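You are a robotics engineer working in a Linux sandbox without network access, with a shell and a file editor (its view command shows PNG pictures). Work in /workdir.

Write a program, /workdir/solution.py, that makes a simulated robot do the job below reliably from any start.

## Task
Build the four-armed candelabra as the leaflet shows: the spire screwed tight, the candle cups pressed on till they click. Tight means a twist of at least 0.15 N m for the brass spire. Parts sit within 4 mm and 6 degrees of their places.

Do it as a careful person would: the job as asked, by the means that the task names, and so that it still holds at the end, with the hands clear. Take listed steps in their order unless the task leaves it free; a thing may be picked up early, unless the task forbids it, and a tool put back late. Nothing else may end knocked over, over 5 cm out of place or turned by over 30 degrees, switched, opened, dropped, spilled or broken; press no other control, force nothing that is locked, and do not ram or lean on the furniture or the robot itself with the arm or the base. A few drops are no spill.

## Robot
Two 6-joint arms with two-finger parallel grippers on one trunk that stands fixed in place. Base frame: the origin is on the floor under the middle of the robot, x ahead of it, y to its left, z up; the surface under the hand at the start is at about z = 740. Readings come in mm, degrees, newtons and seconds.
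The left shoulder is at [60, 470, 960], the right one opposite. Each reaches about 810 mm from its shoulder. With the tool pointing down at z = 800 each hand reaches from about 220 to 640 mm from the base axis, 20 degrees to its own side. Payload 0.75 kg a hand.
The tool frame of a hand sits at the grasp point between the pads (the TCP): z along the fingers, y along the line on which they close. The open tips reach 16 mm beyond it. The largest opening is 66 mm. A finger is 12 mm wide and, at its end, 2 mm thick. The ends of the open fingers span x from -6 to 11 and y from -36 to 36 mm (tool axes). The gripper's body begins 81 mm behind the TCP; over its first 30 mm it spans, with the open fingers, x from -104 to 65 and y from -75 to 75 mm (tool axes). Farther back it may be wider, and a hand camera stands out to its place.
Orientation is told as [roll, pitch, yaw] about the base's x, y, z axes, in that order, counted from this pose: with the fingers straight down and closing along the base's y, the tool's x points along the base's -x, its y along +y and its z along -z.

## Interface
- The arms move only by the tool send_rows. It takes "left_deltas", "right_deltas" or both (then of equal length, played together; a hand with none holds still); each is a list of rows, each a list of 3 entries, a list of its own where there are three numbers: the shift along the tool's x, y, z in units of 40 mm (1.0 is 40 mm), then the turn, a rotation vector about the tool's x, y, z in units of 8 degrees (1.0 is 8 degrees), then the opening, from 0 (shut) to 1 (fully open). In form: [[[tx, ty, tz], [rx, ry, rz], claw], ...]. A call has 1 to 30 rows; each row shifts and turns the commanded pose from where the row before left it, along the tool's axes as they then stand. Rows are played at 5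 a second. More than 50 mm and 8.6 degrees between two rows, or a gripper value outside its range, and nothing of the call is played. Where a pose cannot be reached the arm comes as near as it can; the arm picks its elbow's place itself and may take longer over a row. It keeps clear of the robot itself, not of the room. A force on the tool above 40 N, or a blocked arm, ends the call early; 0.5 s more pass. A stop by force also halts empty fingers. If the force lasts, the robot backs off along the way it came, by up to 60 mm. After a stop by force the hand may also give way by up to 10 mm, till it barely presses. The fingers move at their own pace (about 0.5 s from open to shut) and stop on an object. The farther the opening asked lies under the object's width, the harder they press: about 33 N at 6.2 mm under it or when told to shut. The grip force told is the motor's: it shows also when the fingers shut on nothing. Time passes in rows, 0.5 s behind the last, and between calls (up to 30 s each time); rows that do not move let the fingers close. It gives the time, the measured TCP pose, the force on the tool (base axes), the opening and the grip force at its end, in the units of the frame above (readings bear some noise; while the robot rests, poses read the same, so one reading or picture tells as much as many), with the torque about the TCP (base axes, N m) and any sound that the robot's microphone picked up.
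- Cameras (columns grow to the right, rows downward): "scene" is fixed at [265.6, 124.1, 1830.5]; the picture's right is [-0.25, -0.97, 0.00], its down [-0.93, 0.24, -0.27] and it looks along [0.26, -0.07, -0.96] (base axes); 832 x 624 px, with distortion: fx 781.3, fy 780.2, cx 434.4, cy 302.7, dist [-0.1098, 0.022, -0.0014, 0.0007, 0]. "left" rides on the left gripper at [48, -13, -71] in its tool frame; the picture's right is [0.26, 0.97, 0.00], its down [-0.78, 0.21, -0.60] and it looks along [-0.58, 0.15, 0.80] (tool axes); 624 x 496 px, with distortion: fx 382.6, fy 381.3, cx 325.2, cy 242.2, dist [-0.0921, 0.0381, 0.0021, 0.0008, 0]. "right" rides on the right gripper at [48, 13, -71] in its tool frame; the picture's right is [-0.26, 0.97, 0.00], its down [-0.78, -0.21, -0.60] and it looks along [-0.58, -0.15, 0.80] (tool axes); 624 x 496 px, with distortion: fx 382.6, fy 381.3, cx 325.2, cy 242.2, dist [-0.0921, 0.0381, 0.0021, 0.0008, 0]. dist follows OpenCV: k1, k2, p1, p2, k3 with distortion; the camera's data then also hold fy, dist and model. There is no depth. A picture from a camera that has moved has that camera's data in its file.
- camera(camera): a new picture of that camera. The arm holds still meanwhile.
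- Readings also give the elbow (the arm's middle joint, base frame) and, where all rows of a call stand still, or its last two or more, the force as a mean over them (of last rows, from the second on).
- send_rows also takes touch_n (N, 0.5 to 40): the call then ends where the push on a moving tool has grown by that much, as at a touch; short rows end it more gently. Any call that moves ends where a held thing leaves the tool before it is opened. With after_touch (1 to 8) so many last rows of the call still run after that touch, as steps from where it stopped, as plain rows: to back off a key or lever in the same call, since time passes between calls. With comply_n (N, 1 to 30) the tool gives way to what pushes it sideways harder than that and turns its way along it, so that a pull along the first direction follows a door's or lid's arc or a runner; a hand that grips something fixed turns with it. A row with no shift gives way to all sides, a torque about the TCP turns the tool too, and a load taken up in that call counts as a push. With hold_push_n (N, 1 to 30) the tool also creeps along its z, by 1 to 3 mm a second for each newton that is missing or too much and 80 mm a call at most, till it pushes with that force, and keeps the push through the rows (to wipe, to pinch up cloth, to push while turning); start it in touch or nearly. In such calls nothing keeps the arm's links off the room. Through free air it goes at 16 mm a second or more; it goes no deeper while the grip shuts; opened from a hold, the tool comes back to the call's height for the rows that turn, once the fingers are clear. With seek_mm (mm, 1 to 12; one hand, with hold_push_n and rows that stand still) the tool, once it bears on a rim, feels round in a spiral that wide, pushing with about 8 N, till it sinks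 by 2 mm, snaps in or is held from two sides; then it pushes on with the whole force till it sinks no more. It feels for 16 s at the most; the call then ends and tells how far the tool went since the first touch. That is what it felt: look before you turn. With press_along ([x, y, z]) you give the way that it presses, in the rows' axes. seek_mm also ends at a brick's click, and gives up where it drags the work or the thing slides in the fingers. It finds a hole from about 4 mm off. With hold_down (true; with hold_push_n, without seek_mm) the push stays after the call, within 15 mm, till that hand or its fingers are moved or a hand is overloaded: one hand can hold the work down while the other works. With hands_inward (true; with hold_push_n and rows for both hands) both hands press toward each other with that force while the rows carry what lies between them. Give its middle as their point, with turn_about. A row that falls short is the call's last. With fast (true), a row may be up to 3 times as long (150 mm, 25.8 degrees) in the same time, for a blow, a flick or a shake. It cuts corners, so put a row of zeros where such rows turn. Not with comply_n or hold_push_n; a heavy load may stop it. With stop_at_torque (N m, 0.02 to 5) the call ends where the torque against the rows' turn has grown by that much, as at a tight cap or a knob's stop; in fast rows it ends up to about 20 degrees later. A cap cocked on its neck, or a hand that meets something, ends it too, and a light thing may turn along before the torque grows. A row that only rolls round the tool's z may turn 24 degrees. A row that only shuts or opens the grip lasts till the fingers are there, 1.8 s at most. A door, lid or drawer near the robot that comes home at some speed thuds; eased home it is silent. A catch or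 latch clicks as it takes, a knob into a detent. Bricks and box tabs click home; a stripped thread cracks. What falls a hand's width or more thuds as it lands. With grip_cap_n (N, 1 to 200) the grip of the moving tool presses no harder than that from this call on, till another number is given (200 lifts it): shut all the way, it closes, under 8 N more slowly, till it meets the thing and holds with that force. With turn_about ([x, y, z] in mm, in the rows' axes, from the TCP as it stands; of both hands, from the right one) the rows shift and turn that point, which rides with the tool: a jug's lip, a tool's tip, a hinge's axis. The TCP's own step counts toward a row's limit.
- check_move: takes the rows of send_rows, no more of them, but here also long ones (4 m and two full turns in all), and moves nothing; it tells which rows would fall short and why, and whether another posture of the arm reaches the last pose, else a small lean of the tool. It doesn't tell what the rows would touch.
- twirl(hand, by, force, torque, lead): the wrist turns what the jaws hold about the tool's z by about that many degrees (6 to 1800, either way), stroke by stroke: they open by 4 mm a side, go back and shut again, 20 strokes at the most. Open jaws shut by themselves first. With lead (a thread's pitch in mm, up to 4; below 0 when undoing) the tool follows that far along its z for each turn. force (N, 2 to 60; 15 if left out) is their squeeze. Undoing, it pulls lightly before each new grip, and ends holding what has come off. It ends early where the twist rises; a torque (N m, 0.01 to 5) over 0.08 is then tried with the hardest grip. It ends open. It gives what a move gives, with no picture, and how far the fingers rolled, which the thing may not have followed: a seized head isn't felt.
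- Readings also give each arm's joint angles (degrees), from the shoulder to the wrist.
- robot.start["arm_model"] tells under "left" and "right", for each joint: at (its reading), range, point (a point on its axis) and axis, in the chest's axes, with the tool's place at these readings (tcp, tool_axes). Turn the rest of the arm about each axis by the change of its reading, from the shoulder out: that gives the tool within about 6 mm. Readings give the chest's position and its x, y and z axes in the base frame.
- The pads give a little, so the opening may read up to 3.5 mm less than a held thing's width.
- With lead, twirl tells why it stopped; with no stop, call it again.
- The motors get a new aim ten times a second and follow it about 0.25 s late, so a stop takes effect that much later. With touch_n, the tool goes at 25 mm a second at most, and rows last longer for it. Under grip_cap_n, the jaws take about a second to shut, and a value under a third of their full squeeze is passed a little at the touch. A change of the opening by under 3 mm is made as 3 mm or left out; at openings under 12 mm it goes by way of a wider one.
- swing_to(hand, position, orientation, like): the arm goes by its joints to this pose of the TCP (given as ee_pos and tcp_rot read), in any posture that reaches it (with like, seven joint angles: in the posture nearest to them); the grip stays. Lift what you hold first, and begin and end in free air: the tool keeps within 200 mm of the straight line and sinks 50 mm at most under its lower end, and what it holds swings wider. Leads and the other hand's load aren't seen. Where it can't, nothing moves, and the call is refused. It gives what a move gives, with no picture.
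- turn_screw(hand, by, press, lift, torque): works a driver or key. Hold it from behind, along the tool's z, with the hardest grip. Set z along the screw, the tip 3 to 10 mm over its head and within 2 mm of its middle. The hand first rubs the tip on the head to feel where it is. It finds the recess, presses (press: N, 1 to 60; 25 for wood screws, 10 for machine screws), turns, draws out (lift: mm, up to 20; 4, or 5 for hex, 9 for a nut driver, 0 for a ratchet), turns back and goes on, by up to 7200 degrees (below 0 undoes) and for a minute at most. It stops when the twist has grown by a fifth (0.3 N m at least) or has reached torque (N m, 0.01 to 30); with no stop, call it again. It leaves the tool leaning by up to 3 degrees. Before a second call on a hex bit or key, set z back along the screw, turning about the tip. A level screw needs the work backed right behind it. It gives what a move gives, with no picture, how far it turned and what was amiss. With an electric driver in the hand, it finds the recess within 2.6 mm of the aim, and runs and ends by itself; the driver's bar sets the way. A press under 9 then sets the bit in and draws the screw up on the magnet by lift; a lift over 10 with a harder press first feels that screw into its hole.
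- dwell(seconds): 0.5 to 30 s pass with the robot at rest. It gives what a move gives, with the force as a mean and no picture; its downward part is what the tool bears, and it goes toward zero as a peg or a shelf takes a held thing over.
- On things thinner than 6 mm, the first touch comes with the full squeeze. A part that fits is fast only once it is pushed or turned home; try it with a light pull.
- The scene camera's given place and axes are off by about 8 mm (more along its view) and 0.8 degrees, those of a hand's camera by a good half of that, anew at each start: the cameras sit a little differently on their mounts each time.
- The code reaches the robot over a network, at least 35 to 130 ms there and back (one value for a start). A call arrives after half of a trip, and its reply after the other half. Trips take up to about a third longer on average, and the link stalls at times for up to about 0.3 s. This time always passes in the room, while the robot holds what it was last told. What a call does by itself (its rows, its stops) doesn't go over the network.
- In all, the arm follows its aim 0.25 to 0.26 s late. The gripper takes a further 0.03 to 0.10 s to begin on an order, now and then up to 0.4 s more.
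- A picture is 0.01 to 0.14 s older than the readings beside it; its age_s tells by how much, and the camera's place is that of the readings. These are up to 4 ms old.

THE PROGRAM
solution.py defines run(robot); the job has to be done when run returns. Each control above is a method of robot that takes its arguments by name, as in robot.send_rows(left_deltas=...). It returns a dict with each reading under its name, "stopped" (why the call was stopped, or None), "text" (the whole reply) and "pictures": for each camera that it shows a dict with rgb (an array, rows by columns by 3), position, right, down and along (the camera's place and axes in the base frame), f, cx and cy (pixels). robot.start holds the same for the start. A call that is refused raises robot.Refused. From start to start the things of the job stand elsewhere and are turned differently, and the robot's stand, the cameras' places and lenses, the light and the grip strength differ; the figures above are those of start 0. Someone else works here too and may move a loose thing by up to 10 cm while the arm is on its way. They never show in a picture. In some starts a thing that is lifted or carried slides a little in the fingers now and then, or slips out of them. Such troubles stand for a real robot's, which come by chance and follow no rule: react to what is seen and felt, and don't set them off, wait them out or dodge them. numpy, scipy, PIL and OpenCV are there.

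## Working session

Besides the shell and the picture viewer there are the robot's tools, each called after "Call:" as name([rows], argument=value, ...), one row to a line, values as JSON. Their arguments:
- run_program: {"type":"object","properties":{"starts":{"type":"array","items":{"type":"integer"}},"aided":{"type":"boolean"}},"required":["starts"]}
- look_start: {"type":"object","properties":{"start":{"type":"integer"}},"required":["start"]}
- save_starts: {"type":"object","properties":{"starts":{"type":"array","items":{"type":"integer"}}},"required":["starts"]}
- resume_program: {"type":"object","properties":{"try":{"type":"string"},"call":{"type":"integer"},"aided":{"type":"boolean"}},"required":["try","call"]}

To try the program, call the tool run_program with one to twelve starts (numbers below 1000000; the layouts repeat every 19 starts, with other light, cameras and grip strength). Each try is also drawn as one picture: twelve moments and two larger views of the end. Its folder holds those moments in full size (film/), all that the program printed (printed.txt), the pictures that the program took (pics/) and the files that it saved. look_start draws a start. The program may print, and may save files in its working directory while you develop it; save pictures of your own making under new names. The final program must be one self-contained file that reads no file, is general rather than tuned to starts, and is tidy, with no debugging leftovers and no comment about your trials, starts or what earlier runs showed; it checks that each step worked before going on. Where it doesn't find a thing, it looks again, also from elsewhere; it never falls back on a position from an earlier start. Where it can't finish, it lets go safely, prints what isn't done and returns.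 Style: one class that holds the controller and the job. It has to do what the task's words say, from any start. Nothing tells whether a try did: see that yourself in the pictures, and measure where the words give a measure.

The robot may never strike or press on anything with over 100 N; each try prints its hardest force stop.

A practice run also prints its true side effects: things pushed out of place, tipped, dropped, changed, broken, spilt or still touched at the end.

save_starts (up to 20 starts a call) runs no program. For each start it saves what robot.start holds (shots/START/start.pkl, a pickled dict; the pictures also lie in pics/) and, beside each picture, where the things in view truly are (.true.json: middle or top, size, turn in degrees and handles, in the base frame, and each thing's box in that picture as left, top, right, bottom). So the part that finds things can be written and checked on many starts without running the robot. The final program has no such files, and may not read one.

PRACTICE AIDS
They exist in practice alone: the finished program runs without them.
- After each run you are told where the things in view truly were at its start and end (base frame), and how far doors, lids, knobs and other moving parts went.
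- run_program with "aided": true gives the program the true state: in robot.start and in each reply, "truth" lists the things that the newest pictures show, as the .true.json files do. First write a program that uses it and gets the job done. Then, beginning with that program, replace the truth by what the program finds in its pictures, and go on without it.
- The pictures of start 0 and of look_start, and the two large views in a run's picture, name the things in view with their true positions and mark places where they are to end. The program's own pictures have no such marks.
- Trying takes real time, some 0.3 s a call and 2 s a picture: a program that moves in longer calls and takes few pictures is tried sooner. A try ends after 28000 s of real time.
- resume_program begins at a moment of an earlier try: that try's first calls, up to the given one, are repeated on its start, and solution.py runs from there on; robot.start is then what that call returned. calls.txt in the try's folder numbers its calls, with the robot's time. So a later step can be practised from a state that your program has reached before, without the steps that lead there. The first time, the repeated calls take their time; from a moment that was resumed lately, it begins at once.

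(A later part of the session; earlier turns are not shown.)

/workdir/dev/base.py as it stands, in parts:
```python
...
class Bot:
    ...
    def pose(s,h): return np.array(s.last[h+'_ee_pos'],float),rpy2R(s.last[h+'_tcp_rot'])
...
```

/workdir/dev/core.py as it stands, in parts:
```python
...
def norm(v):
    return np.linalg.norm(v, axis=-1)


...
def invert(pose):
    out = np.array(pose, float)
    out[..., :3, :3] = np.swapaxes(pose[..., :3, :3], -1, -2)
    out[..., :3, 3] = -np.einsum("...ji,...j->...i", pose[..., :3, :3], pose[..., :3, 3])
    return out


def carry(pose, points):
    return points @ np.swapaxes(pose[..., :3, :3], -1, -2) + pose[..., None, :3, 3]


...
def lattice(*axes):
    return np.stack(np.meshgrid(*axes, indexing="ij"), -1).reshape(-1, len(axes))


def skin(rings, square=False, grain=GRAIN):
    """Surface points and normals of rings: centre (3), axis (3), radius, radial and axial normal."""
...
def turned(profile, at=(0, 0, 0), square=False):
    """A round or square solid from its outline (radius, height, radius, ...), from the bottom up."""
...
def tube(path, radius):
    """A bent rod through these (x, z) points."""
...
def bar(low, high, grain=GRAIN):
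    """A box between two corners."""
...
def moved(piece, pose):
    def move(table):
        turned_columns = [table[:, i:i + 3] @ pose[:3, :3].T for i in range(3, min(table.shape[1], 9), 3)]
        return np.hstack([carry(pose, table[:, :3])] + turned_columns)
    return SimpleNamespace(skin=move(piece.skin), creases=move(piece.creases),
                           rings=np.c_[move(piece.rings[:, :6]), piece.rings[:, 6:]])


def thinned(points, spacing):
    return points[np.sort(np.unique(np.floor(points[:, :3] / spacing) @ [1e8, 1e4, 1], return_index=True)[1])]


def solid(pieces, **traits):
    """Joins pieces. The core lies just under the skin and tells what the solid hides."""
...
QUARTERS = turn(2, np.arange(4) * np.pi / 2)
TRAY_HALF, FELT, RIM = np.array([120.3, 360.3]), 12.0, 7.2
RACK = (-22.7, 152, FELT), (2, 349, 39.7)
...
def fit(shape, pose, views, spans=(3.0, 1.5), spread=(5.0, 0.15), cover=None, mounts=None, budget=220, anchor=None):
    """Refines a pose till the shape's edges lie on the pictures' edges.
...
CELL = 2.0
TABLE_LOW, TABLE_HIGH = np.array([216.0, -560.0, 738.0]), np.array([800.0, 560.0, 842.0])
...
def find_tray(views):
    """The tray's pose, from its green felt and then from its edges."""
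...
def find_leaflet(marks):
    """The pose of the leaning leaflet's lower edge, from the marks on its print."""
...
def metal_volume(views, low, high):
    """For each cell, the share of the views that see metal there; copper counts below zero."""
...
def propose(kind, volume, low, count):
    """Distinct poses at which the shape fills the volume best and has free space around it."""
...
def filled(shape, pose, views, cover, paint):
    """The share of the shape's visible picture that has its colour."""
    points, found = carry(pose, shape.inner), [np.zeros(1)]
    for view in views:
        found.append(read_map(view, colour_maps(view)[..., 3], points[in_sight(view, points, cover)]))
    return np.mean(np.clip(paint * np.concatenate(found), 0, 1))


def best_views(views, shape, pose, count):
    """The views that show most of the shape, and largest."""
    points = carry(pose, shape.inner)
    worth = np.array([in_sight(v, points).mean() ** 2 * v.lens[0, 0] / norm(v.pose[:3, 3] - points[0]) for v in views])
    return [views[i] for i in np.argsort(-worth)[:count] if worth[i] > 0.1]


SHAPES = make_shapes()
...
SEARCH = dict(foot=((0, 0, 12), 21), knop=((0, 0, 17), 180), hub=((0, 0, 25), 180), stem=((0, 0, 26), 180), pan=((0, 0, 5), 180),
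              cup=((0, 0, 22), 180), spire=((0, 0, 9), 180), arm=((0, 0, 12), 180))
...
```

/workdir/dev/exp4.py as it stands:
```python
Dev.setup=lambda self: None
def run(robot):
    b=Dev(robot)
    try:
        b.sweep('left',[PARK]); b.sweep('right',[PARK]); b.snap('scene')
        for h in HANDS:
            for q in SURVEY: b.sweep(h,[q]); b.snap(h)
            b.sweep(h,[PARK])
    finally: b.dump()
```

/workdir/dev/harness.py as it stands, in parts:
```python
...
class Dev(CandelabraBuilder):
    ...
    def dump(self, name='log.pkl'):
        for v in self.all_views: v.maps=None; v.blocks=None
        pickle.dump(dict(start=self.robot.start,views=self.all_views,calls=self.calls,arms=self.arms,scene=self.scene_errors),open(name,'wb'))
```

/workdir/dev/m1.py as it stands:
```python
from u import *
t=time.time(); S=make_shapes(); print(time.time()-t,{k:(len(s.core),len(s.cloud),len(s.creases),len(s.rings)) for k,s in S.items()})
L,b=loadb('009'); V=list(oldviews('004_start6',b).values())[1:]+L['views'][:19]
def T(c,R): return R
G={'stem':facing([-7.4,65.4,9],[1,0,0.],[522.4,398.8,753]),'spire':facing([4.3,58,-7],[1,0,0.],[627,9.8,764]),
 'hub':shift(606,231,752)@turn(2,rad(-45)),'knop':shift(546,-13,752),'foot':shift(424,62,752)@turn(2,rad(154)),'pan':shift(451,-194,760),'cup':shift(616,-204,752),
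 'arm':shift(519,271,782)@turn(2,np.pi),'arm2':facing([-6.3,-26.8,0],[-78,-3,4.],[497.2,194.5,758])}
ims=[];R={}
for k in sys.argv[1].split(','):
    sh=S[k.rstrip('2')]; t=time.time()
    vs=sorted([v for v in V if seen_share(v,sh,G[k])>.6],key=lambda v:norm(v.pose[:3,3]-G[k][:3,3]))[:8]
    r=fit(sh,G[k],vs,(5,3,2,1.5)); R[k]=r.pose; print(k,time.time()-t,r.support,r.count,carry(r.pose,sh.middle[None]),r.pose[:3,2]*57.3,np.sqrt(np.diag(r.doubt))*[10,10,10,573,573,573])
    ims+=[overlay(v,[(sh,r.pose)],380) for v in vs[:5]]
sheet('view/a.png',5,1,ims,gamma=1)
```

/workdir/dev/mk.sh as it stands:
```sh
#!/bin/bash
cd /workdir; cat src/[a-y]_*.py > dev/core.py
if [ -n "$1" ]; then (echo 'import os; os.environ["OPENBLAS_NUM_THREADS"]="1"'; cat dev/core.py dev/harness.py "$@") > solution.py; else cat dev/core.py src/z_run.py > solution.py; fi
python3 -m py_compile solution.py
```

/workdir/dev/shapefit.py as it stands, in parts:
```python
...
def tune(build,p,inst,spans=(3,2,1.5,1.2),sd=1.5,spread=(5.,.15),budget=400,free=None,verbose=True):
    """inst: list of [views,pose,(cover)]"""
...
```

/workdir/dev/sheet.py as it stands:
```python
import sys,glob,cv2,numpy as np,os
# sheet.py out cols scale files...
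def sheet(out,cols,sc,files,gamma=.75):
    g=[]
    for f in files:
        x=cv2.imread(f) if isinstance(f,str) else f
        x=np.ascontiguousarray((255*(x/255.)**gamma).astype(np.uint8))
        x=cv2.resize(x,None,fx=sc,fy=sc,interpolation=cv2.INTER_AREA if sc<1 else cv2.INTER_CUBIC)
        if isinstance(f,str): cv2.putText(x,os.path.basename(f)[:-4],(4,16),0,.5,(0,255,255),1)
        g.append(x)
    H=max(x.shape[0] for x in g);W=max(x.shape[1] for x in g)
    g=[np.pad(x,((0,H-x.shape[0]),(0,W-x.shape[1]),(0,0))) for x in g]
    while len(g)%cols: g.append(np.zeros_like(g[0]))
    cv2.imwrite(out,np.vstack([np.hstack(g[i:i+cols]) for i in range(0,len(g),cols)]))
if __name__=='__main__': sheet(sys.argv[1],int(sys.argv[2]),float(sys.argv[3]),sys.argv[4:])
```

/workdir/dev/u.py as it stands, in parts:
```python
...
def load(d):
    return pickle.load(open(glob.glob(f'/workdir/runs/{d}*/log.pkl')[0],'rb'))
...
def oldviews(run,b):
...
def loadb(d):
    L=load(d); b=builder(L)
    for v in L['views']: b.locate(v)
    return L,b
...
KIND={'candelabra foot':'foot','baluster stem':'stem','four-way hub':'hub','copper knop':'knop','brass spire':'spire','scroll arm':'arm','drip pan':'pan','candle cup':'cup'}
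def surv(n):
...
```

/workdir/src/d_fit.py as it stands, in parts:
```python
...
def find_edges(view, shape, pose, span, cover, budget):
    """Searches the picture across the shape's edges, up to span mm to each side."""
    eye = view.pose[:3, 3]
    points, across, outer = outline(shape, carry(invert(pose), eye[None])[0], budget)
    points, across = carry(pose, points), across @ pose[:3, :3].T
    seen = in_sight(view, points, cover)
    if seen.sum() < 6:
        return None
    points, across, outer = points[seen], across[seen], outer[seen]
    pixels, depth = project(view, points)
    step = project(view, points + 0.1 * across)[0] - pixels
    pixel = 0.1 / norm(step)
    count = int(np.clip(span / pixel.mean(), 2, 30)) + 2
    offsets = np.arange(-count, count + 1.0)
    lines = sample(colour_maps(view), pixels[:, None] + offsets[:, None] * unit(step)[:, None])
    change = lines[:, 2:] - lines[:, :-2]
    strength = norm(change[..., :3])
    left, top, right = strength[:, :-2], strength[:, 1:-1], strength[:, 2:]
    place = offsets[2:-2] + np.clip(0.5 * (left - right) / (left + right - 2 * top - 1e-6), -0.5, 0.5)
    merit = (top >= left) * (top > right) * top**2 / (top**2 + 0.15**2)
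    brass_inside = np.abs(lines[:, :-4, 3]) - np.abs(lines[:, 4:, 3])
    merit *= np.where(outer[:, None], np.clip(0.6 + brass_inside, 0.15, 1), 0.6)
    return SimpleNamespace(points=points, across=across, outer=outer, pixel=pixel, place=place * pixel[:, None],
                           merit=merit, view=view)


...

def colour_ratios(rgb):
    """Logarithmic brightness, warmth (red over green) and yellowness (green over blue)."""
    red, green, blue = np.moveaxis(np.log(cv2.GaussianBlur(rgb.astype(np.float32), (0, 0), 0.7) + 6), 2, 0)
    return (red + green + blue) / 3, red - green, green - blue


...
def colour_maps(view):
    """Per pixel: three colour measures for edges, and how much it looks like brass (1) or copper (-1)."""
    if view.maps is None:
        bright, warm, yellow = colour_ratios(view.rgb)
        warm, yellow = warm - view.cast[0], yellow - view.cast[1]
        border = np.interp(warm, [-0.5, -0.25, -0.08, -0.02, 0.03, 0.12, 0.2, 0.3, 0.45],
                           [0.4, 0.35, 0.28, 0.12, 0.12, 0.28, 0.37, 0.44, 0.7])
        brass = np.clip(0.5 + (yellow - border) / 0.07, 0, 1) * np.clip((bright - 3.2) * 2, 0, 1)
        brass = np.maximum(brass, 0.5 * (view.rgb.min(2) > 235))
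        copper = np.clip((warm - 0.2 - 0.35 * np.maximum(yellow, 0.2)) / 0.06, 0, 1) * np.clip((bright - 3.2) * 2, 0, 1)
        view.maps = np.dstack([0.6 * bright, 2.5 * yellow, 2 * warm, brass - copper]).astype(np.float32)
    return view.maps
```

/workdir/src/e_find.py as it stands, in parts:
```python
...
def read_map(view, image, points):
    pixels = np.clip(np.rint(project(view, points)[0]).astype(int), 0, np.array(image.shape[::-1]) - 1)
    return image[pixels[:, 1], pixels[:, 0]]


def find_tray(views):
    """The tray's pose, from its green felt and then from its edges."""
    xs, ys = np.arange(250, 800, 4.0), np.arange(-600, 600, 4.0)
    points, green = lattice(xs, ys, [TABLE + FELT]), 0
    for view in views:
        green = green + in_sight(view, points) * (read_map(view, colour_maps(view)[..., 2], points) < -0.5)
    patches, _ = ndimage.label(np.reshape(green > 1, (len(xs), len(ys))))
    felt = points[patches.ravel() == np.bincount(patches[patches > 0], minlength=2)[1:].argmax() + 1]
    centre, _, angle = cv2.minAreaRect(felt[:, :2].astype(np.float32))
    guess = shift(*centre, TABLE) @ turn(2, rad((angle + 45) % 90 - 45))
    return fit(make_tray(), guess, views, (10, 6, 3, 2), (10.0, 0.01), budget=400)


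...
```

```bash
cd /workdir && cat > dev/f1.py <<'E'
from u import *
n=int(sys.argv[1]); L,b=surv(n); V=L['views']
t=time.time(); tr=find_tray(V); print('tray',time.time()-t,tr.support,tr.pose[:3,3],np.degrees(Rotation.from_matrix(tr.pose[:3,:3]).as_rotvec()))
t=time.time(); vol=metal_volume(V,TABLE_LOW,TABLE_HIGH); print('vol',time.time()-t,vol.shape,(np.abs(vol)>.5).sum())
ims=[]
for z in (750,756,762,768,776,790):
    k=int((z-TABLE_LOW[2])/CELL); s=vol[::-1,::-1,k]; ims.append(np.dstack([np.clip(s,0,1)*0,np.clip(s,0,1)*255,np.abs(s)*255]).astype(np.uint8))
sheet('view/a.png',2,1.6,ims,gamma=1)
for kind in SEARCH:
    t=time.time(); P=propose(kind,vol if kind!='knop' else -vol,TABLE_LOW,4); print(kind,round(time.time()-t,1),[carry(p,SHAPES[kind].middle[None])[0].round().tolist() for p in P])
for t in L['truth']: print(t['name'],t['centre'],end='; ')
E
python3 dev/f1.py 19
```

```text
tray 1.3262512683868408 0.2687700980712186 [528.    7.6 741.7] [ 0.1 -0.1  1.2]
vol 3.6461782455444336 (292, 560, 52) 174748
foot 0.5 [[480.0, 16.0, 830.0], [496.0, 16.0, 830.0], [492.0, -4.0, 830.0], [488.0, -12.0, 830.0]]
knop 0.1 [[620.0, -92.0, 774.0], [620.0, -92.0, 778.0], [620.0, -96.0, 778.0], [620.0, -96.0, 778.0]]
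hub 0.8 [[600.0, 244.0, 777.0], [602.0, 247.0, 782.0], [456.0, 40.0, 757.0], [444.0, 28.0, 757.0]]
stem 0.3 [[568.0, 336.0, 789.0], [571.0, 335.0, 785.0], [573.0, 338.0, 783.0], [573.0, 342.0, 771.0]]
pan 0.3 [[464.0, 36.0, 742.0], [492.0, -16.0, 742.0], [456.0, 32.0, 742.0], [520.0, 16.0, 742.0]]
cup 0.3 [[615.0, -188.0, 775.0], [622.0, -188.0, 779.0], [616.0, -193.0, 775.0], [616.0, -186.0, 783.0]]
spire 0.4 [[613.0, -196.0, 797.0], [608.0, -185.0, 800.0], [614.0, -193.0, 771.0], [607.0, -187.0, 799.0]]
arm 2.8 [[429.0, 346.0, 763.0], [500.0, 16.0, 742.0], [506.0, -3.0, 742.0], [485.0, 27.0, 742.0]]
candelabra foot [481.0, 10.0, 845.0]; baluster stem [566.0, 341.0, 785.0]; four-way hub [595.0, 248.0, 772.0]; copper knop [617.0, -91.0, 769.0]; scroll arm [409.0, 400.0, 754.0]; drip pan [451.0, -181.0, 765.0]; scroll arm [427.0, 113.0, 756.0]; drip pan [453.0, -271.0, 765.0]; scroll arm [431.0, 351.0, 761.0]; drip pan [536.0, -179.0, 765.0]; scroll arm [394.0, 266.0, 756.0]; drip pan [538.0, -269.0, 765.0]; brass spire [563.0, 116.0, 762.0]; candle cup [541.0, -111.0, 765.0]; candle cup [616.0, -187.0, 771.0]; candle cup [474.0, -96.0, 765.0]; 
```

View /workdir/view/a.png

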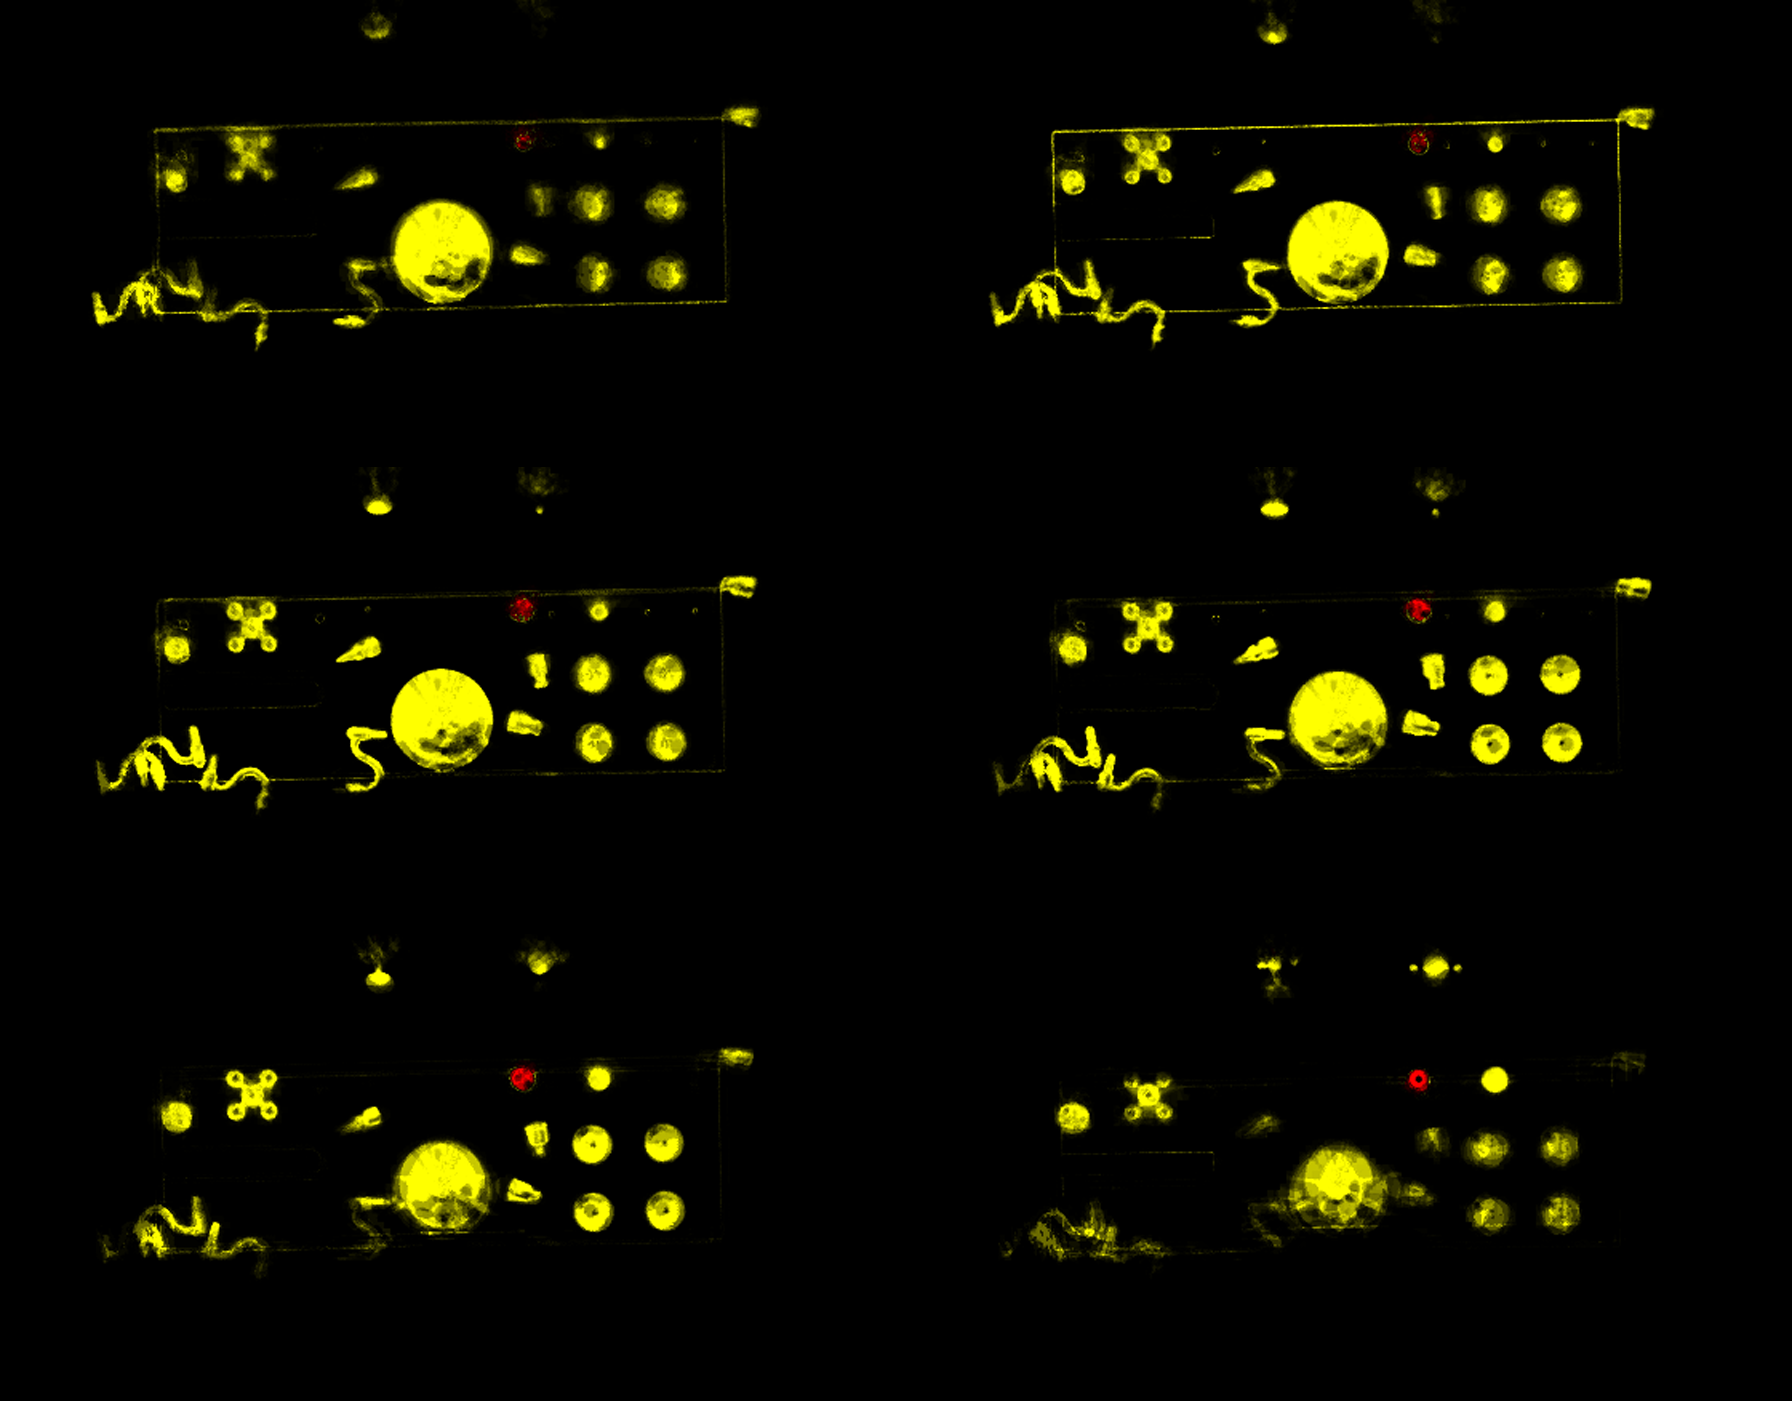

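```bash
cd /workdir && cat > dev/f2.py <<'E'
from u import *
COUNT=dict(foot=1,knop=1,hub=1,stem=1,pan=4,cup=4,spire=1,arm=4)
def clear(vol,low,sh,T,grow=5):
    P=carry(T,sh.cloud[:,:3]); lo=np.clip(((P.min(0)-grow-low)/CELL).astype(int),0,None); lo[2]=0
    hi=np.minimum(((P.max(0)+grow-low)/CELL).astype(int)+2,vol.shape)
    cells=lattice(*map(np.arange,lo,hi)); cells=cells[vol[tuple(cells.T)]!=0]
    d,i=cKDTree(P).query(low+cells*CELL)
    inside=np.sum((low+cells*CELL-P[i])*(sh.cloud[i,3:]@T[:3,:3].T),1)<0
    vol[tuple(cells[(d<grow)|inside].T)]=0
def detect(V,marks,verbose=False):
    tr=find_tray(V); lf=find_leaflet(marks); vol=metal_volume(V,TABLE_LOW,TABLE_HIGH)
    cells=np.argwhere(vol!=0); P=TABLE_LOW+cells*CELL; a=carry(invert(lf),P); c=carry(invert(tr.pose),P)
    bad=((a[:,0]>.57*a[:,2]-4)&(np.abs(a[:,1])<230))|(c[:,2]<np.where((np.abs(c[:,:2])<TRAY_HALF).all(1),FELT,0)-1)
    vol[tuple(cells[bad].T)]=0; out=[]; cover=carry(tr.pose,bar(*RACK,2).skin[:,:3]*1.).astype(np.float32)
    for kind,n in COUNT.items():
        sh=SHAPES[kind]; paint=-1 if kind=='knop' else 1
        for k in range(n):
            res=[]
            for T in propose(kind,paint*vol,TABLE_LOW,6):
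                vs=best_views(V,sh,T,6); r=fit(sh,T,vs,(5,3,2),(6.,.25),cover=cover,budget=120); r.fill=filled(sh,r.pose,vs,cover,paint); res.append(r)
            if not res: break
            res.sort(key=lambda r:-r.support*r.fill); r=res[0]
            if verbose: print(kind,[(round(x.support,2),round(x.fill,2)) for x in res])
            r.kind=kind; out.append(r); clear(vol,TABLE_LOW,sh,r.pose,9 if kind=='foot' else 4); cover=np.vstack([cover,carry(r.pose,thinned(sh.core,2)).astype(np.float32)])
    return out,tr,lf
if __name__=='__main__':
  for n in map(int,sys.argv[1:]):
    L,b=surv(n); V=L['views']; t=time.time(); out,tr,lf=detect(V,L['marks']); s=f'{n} {time.time()-t:.0f}s '
    for r in out:
        c=carry(r.pose,SHAPES[r.kind].middle[None])[0]; d=min([norm(c-t['centre']) for t in L['truth'] if KIND.get(t['name'])==r.kind]+[99])
        s+=f'{r.kind[:2]}{d:.0f}/{r.support*100:.0f}/{r.fill*100:.0f} '
    print(s,flush=True); pickle.dump(([(r.kind,r.pose) for r in out],tr.pose,lf),open(f'surv/{n}_det.pkl','wb'))
E
(python3 dev/f2.py 19 20 21 22 23 & python3 dev/f2.py 24 25 26 27 28; wait)
```

```text
24 19s fo11/24/85 kn14/34/83 hu16/24/95 st16/34/96 pa11/30/96 pa99/27/89 pa14/43/95 pa11/32/96 cu69/33/93 cu12/30/95 cu99/17/91 cu11/36/89 sp15/54/94 ar15/36/97 ar14/34/96 ar12/33/91 ar99/49/59 
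19 20s fo7/35/90 kn6/36/84 hu7/24/95 st8/40/96 pa4/39/94 pa99/26/92 pa99/27/81 pa99/19/92 cu6/41/98 cu5/37/94 cu4/33/94 cu99/24/89 sp99/29/64 ar6/39/92 ar5/36/85 ar99/10/70 ar99/11/73 
25 20s fo4/31/86 kn3/33/79 hu3/20/98 st4/35/82 pa99/23/93 pa99/20/91 pa99/24/86 pa99/20/85 cu2/36/99 cu99/32/93 cu2/30/91 cu80/17/88 sp99/21/87 ar4/34/96 ar3/35/94 ar99/10/73 ar99/11/69 
20 19s fo7/38/91 kn7/40/75 hu6/29/96 st7/48/83 pa5/44/94 pa5/43/97 pa99/24/90 pa6/45/97 cu7/36/92 cu52/37/86 cu7/35/90 cu5/35/84 sp7/54/96 ar6/43/97 ar6/39/92 ar6/37/89 ar99/11/64 
26 20s fo1/39/92 kn2/37/85 hu3/26/97 st2/38/91 pa99/23/80 pa99/22/93 pa99/22/83 pa63/18/85 cu3/36/94 cu13/20/92 cu99/19/71 cu87/15/94 sp99/27/89 ar2/37/93 ar2/36/93 ar99/11/72 ar99/10/70 
21 20s fo6/33/91 kn6/38/83 hu6/26/94 st7/42/93 pa6/39/97 pa99/26/88 pa92/23/84 pa6/36/97 cu7/37/95 cu5/38/93 cu7/34/88 cu99/16/95 sp6/44/93 ar5/43/96 ar5/36/91 ar7/35/95 ar99/9/62 
27 19s fo3/35/86 kn4/33/85 hu5/28/92 st6/41/91 pa99/30/28 pa99/0/0 pa99/24/84 pa99/20/84 cu3/33/95 cu4/33/94 cu99/18/92 cu67/16/96 sp3/45/98 ar5/38/96 ar4/35/80 ar5/41/82 ar4/28/91 
22 20s fo4/37/92 kn4/39/83 hu4/29/96 st5/40/91 pa99/22/85 pa99/18/85 pa99/7/99 pa2/42/98 cu3/34/90 cu4/31/98 cu99/15/92 cu99/14/91 sp3/58/96 ar5/39/93 ar4/37/97 ar99/10/67 ar99/6/84 
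28 19s fo8/36/87 kn8/37/80 hu8/28/93 st7/44/96 pa99/22/84 pa9/38/97 pa83/13/89 pa99/16/70 cu9/32/94 cu99/16/97 cu99/20/68 cu99/14/95 sp99/27/78 ar7/44/94 ar6/39/90 ar7/37/90 ar99/11/67 
23 19s fo18/9/73 kn3/30/79 hu5/28/94 st4/42/97 pa99/18/86 pa6/37/98 pa99/19/83 pa99/15/87 cu7/42/90 cu6/35/95 cu99/14/97 cu99/17/97 sp99/27/86 ar3/39/97 ar4/37/96 ar4/41/82 ar5/39/85 
```

```bash
cd /workdir/ && cd dev && sed -i "s#'view/a.png'#'/workdir/view/a.png'#" m1.py && cd .. && python3 dev/m1.py hub,knop,cup,pan,arm2
```

```text
0.034800052642822266 {'foot': (35848, 5820, 2736, 90), 'stem': (8212, 1528, 1048, 87), 'hub': (14712, 2392, 1476, 169), 'knop': (3908, 660, 768, 46), 'spire': (3252, 640, 396, 73), 'arm': (5516, 1166, 708, 191), 'pan': (4384, 744, 712, 29), 'cup': (5472, 964, 608, 49)}
hub 0.23505234718322754 0.19756819242394844 1527 [[607.2 230.3 773.9]] [ 2.5  1.5 57.2] [1.4 1.2 2.7 4.8 4.6 2.7]
knop 0.1531846523284912 0.36835109137398303 1238 [[546.3 -13.5 771.2]] [ 0.1 -0.3 57.3] [ 1.3  1.5  2.   6.4  5.8 85.9]
cup 0.1479206085205078 0.39763984439151157 1291 [[ 615.3 -205.   773.1]] [-2.2 -1.  57.2] [ 2.3  1.8  2.7  6.9  6.9 85.9]
pan 0.09328365325927734 0.35668268716377743 1373 [[ 450.3 -194.3  766.3]] [-4.8  1.2 57.1] [ 1.2  1.2  2.4 10.9  9.  85.6]
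arm2 0.12526488304138184 0.30214135002920367 1532 [[457.2 192.8 762.1]] [-15.4 -54.6   7.9] [1.1 1.4 1.7 5.9 3.  2.5]
```

View /workdir/view/a.png

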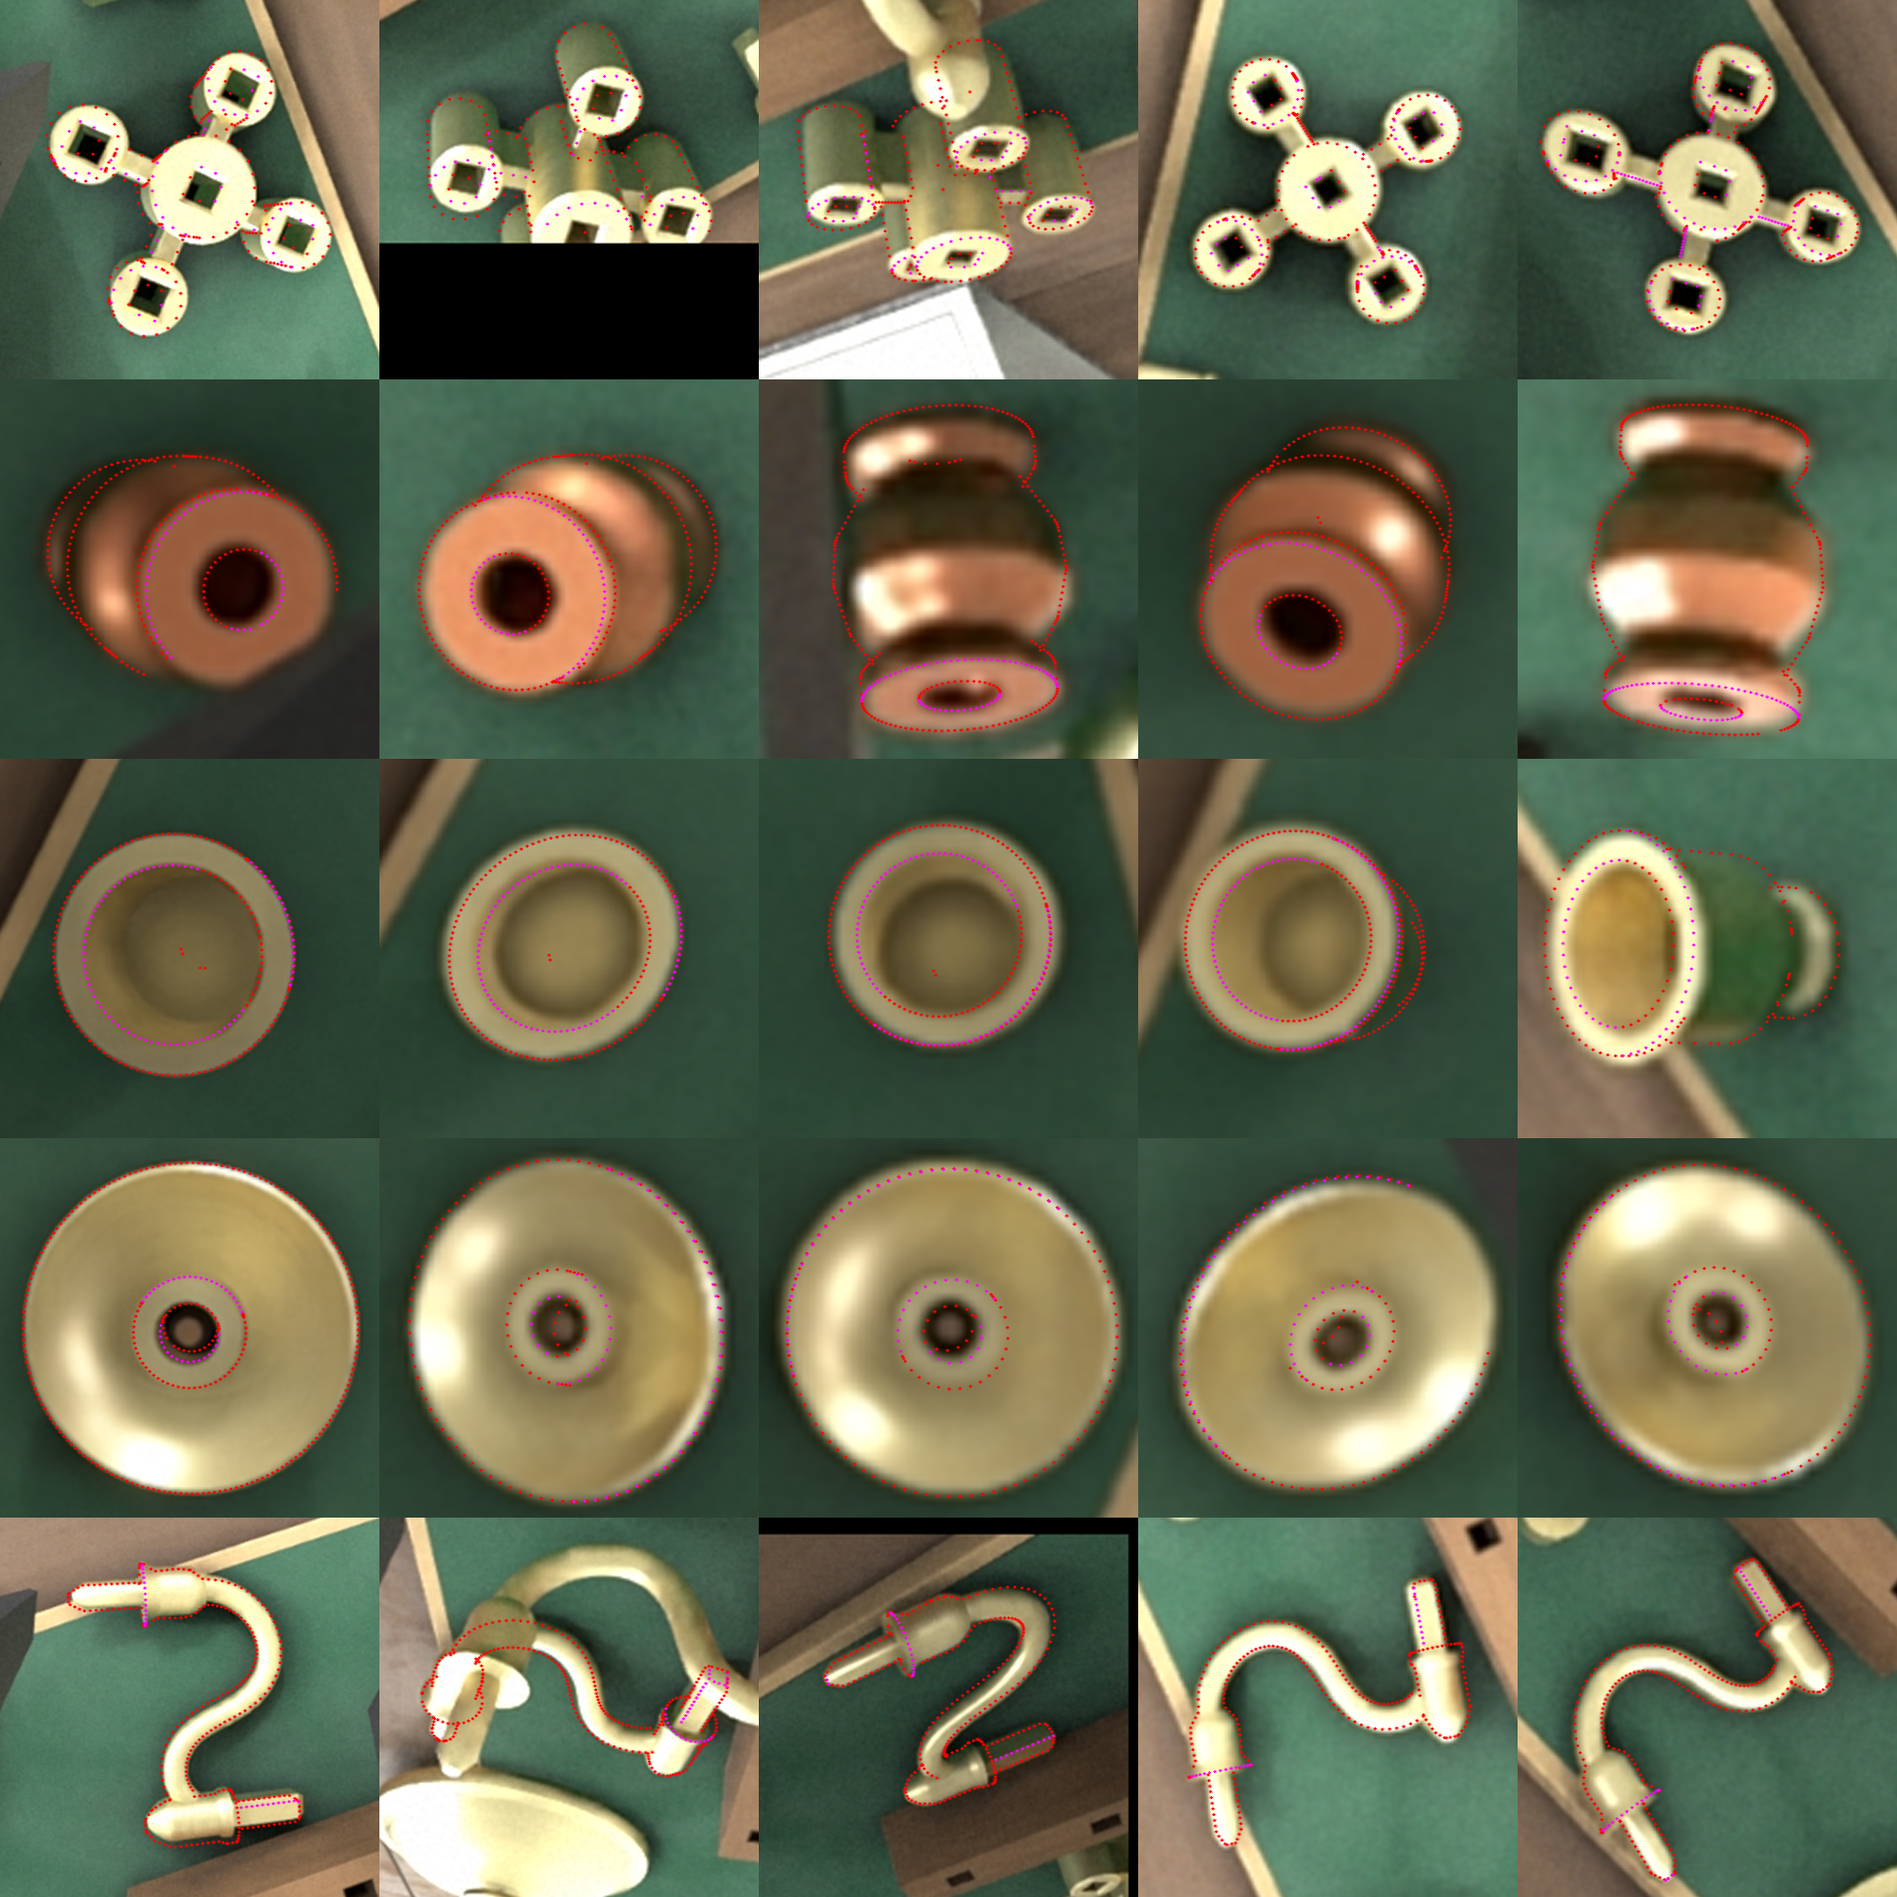

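```bash
cd /workdir && cat > dev/s1.py <<'E'
from shapefit import *
def socket_hub(p):
    R,H,r,h,S,hc,hs,w,z0,z1=p
    hole=lambda x,z,a: turned([a+1,z,a,z,a,z-1],(x,0,0),square=True)
    s=[turned([0,0,r,0,r,h,0,h],(S,0,0)),hole(S,h,hs),bar((11.5,-w,z0),(22,w,z1))]
    return solid([turned([0,0,R,0,R,H,0,H]),hole(0,H,hc)]+[moved(x,q) for q in QUARTERS for x in s],folds=4)
def arm(p):
    a,L,ch,fr,fz,br,bz,t1r,t1z,top,tr=p[:11]; path=p[11:27]; P,c0,c1r,c1z,c2r,c2z,c3r,c3z,dr,dz,pr,pz,tipr,tipz=p[27:]
    return solid([turned([0,-L,a-ch,-L,a,-L+1.5,a,0],square=True),turned([0,0,fr,0,fr,fz,br,fz+2,br,bz,t1r,t1z,1.5,top,0,top]),
      tube([6,path[0],16,path[1],25,path[2],path[3],path[4],path[5],path[6],path[7],path[8],52,path[9],path[10],path[11],path[12],path[13],path[14],c0],tr),
      turned([tr,c0,c1r,c1z,c2r,c2z,c3r,c3z,dr,dz-.7,dr,dz,pr,dz,pr,pz,tipr,tipz,0,tipz],(P,0,0))],folds=1)
def foot(p):
    R,z1,r2,z2,z3,z4,r5,z5,r6,z6,a,zs,zt,rt,top=p
    return solid([turned([0,0,R,0,R,z1,r2,z2,45,z3,28,z4,r5,z5,r6,z6,0,z6]),turned([a,z6,a,zs,2.4,zt],square=True),turned([rt,zt-2,rt,top,0,top])],folds=4)
def lathe(bore_lo,bore_hi):
    def f(p):
        p=list(p); return solid([turned([p[0],1,p[0],0,p[1],0]+p[2:-2]+[p[-2],p[-1],p[0],p[-1],p[0],p[-1]-1])],folds=0)
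    return f
def spire(p):
    p=list(p); return solid([turned([p[0],1,p[0],0,p[1],0,p[1],p[2]]+p[3:-1]+[.7,p[-1],0,p[-1]])],folds=0)
def pan(p):
    b,r0,z1,R,zr,t,br,bz=p; return solid([turned([b,1,b,0,r0,0,18,z1,R,zr-t,R,zr,18,z1+2,br,3,br,bz,b,bz,b,bz-1])],folds=0)
def cup(p):
    b,r0,z0,r1,z1,r2,z2,R,z3,z4,Rl,z5,H,ri=p; return solid([turned([b,1,b,0,r0,0,r0,z0,r1,z1,r2,z2,R,z3,R,z4,Rl,z5,Rl,H,ri,H,ri,18,0,18])],folds=0)
B=dict(hub=(socket_hub,[12,40,8.5,27,30,3.7,3.7,3,4,22]),
 arm=(arm,[3.5,22,.7,8.5,3,7.3,20,5,25.5,28,3.6, 15,18,15.5,32,7.5,36,-1,42,-10.5,-15,63,-12,70,-4,72,0, 72,5,7,9,7.5,13,7,20,9.5,24,3.8,42,1.5,46]),
 foot=(foot,[63,4,58,9,15,20,15,23,14,29,3.2,163,170,2.7,185]),
 stem=(lathe(0,0),[5,14.5,14.5,2.5,11,6,11,9,16,15,18.5,21,19,27,17.5,35,13.5,46,10.3,55,10,59,13,63,13,66]),
 knop=(lathe(0,0),[5,12,12,3,10,6,14,13,14.5,18,13,24,10,29,12,31,12,34]),
 spire=(spire,[3.2,12,13,7,19,10,26,9,29.5,5,36,3.2,46,58]),pan=(pan,[4.2,10,3,24,9,1,8,10]),
 cup=(cup,[4,9.5,4,8,7,10,11,13.5,15,33,15.5,36,38,11.5]))
if __name__=='__main__':
  S=[]
  for n in range(19,29):
    L,b=surv(n); D=pickle.load(open(f'surv/{n}_det.pkl','rb'))[0]; S.append((L['views'],D,L['truth']))
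  L,b=loadb('009'); V6=list(oldviews('004_start6',b).values())[1:]
  for kind in sys.argv[1:]:
    sh=SHAPES[kind]; inst=[]
    for i,(V,D,Tr) in enumerate(S):
        for k,T in D:
            if k!=kind: continue
            vs=best_views(V,sh,T,7); r=fit(sh,T,vs,(2,))
            if r.support>(.2 if kind=='hub' else .31): inst.append([vs,r.pose])
    inst=inst[::len(inst)//11+1]
    t=time.time(); print(kind,len(inst)); p=tune(B[kind][0],B[kind][1],inst,(2.5,2,1.5,1.5),sd=1.,budget=250,verbose=False); print(np.round(p,1).tolist(),np.mean([fit(B[kind][0](p),T,v,(2,)).support for v,T in inst]),time.time()-t,flush=True)
    for V,_,_ in S:
        for v in V: v.maps=None
E
(python3 dev/s1.py hub knop cup pan stem spire > /tmp/a.txt & python3 dev/s1.py arm foot > /tmp/b.txt; wait); cat /tmp/a.txt /tmp/b.txt
```

```text
hub 10
sd [0.06, 0.24, 0.03, 0.19, 0.04, 0.14, 0.07, 0.09, 0.39, 0.31]
[13.0, 38.2, 9.9, 25.1, 29.0, 3.0, 3.4, 3.6, 4.1, 20.9] 0.4438651508369488 4.7672905921936035
knop 10
sd [0.08, 0.05, 0.42, 0.88, 0.75, 0.82, 0.15, 0.64, 0.07, 0.43, 0.2, 0.47, 0.54, 0.77, 0.21, 0.59, 0.12, 0.29]
[4.2, 12.8, 11.3, 2.7, 9.8, 5.9, 14.6, 13.1, 15.1, 17.6, 13.4, 23.2, 9.7, 28.7, 12.1, 30.7, 12.1, 34.6] 0.47996760951645656 3.6937508583068848
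cup 10
sd [0.31, 0.09, 0.7, 0.21, 0.78, 0.26, 0.4, 0.13, 0.29, 0.51, 0.07, 0.32, 0.09, 0.11]
[4.8, 9.0, 4.4, 8.2, 7.1, 8.2, 11.7, 12.8, 17.5, 33.7, 15.9, 38.3, 38.6, 11.6] 0.3938366799485307 3.146909475326538
pan 6
sd [0.1, 1.0, 0.96, 0.05, 0.22, 0.27, 0.09, 0.26]
[4.0, 10.0, 2.9, 25.1, 9.1, 0.3, 8.0, 10.1] 0.585889035168033 1.3992235660552979
stem 10
sd [0.1, 0.19, 0.09, 0.23, 0.6, 0.79, 0.45, 0.54, 0.29, 0.45, 0.13, 0.49, 0.08, 0.6, 0.26, 0.8, 0.38, 0.93, 0.36, 0.92, 0.35, 0.75, 0.25, 0.53, 0.05, 0.19]
[4.2, 13.6, 15.1, 3.0, 11.6, 6.3, 10.8, 9.5, 15.4, 15.4, 18.6, 22.0, 19.1, 27.6, 17.6, 35.0, 13.4, 45.9, 10.6, 55.1, 10.4, 59.1, 13.2, 64.1, 14.0, 66.0] 0.4747485818253853 5.424462080001831
spire 5
sd [0.4, 0.07, 0.31, 0.21, 0.33, 0.15, 0.45, 0.3, 0.62, 0.21, 0.51, 0.21, 0.89, 0.27]
[3.2, 12.1, 14.4, 7.4, 20.2, 10.2, 26.2, 9.6, 29.4, 5.1, 36.5, 3.7, 46.6, 58.9] 0.5148083905986888 1.4421665668487549
arm 9
sd [0.07, 0.31, 0.3, 0.12, 0.78, 0.1, 0.53, 0.44, 0.61, 0.34, 0.04, 0.51, 0.23, 0.27, 0.48, 0.9, 0.47, 0.9, 0.79, 0.64, 0.26, 0.82, 0.61, 0.52, 0.87, 0.37, 1.0, 0.12, 0.58, 0.24, 0.6, 0.25, 1.0, 0.29, 0.65, 0.08, 0.28, 0.1, 0.52, 0.53, 0.46]
[4.5, 23.2, 0.7, 7.8, 3.5, 7.4, 20.5, 4.9, 25.4, 28.0, 4.2, 14.3, 17.6, 13.6, 29.9, 6.4, 33.9, -2.1, 41.0, -11.8, -15.3, 62.6, -11.5, 69.5, -3.8, 72.3, 0.0, 71.8, 4.2, 7.6, 8.8, 7.6, 13.0, 7.6, 19.9, 10.1, 24.3, 4.0, 41.8, 1.5, 45.4] 0.4662476428111011 7.5313403606414795
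foot 8
sd [0.06, 0.29, 0.75, 0.62, 1.0, 1.0, 0.72, 1.0, 0.15, 0.39, 0.04, 0.92, 0.92, 0.13, 0.5]
[62.5, 4.8, 57.8, 8.6, 15.0, 20.0, 14.8, 23.0, 14.9, 30.3, 3.4, 162.7, 169.9, 3.1, 184.8] 0.3922329639831478 5.097759962081909
```

```bash
cd /workdir && python3 - <<'E'
s=open('src/d_fit.py').read()
s=s.replace("""    merit = (top >= left) * (top > right) * top**2 / (top**2 + 0.15**2)
""","""    merit = (top >= left) * (top > right) * top**2 / (top**2 + (0.25 * lines[:, 2:-2, 0] + 2) ** 2)
""")
s=s.replace("""        view.maps = np.dstack([0.6 * bright, 2.5 * yellow, 2 * warm, brass - copper]).astype(np.float32)
""","""        contrast = cv2.transform(cv2.GaussianBlur(view.rgb.astype(np.float32), (0, 0), 0.7), CONTRASTS)
        view.maps = np.dstack([contrast, brass - copper]).astype(np.float32)
""")
s=s.replace("""def colour_ratios(""","""CONTRASTS = np.array([[0.2, 0.2, 0.2], [0, 2, -2], [2, -2, 0]])


def colour_ratios(""")
open('src/d_fit.py','w').write(s)
s=open('src/e_find.py').read()
s=s.replace("(read_map(view, colour_maps(view)[..., 2], points) < -0.5)","(read_map(view, colour_ratios(view.rgb)[1], points) - view.cast[0] < -0.25)")
open('src/e_find.py','w').write(s)
E
dev/mk.sh dev/exp4.py; (python3 dev/s1.py hub knop cup pan stem spire > /tmp/a.txt & python3 dev/s1.py arm foot > /tmp/b.txt; wait); cat /tmp/a.txt /tmp/b.txt | grep -v ^sd
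```

```text
hub 10
[12.5, 38.2, 9.4, 25.0, 29.0, 3.6, 4.0, 3.2, 4.4, 20.8] 0.42746189700447346 4.590349197387695
knop 10
[4.8, 12.1, 12.2, 3.4, 10.1, 6.0, 13.8, 12.7, 14.1, 16.0, 11.6, 24.6, 9.4, 29.0, 11.9, 31.9, 12.0, 32.9] 0.4455827606315754 3.619215965270996
cup 4
[4.4, 8.8, 3.6, 6.8, 6.9, 7.8, 12.4, 12.0, 15.9, 33.2, 15.7, 37.5, 37.9, 11.6] 0.4189425719312624 1.329514503479004
pan 6
[4.3, 10.0, 3.0, 24.2, 9.0, 0.1, 7.9, 10.1] 0.5437881123221401 1.434861660003662
stem 10
[5.0, 13.1, 14.5, 3.1, 10.9, 5.8, 10.1, 9.7, 15.4, 14.9, 18.0, 21.3, 18.8, 27.7, 17.0, 34.8, 12.9, 45.8, 9.8, 55.0, 9.9, 59.0, 12.6, 63.6, 13.6, 65.8] 0.45759744648845907 5.637032985687256
spire 5
[3.4, 11.3, 13.9, 6.3, 19.7, 9.4, 26.3, 8.6, 28.9, 4.3, 35.9, 3.0, 46.1, 58.1] 0.49395766909599 1.541975975036621
arm 8
[4.1, 22.2, 0.9, 7.0, 3.5, 6.6, 20.4, 4.4, 25.0, 27.7, 3.5, 14.8, 18.1, 14.1, 30.1, 6.6, 33.9, -2.0, 41.2, -11.6, -15.0, 62.4, -11.2, 69.5, -3.7, 72.1, 0.0, 71.9, 4.7, 6.7, 9.0, 6.9, 13.0, 6.8, 20.1, 9.5, 24.6, 3.5, 42.0, 1.3, 45.4] 0.4513438050791864 6.582130670547485
foot 0
[63.0, 4.0, 58.0, 9.0, 15.0, 20.0, 15.0, 23.0, 14.0, 29.0, 3.2, 163.0, 170.0, 2.7, 185.0] nan 0.7379317283630371
numpy/_core/fromnumeric.py:3860: RuntimeWarning: Mean of empty slice.
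  return _methods._mean(a, axis=axis, dtype=dtype,
numpy/_core/_methods.py:144: RuntimeWarning: invalid value encountered in scalar divide
  ret = ret.dtype.type(ret / rcount)
```

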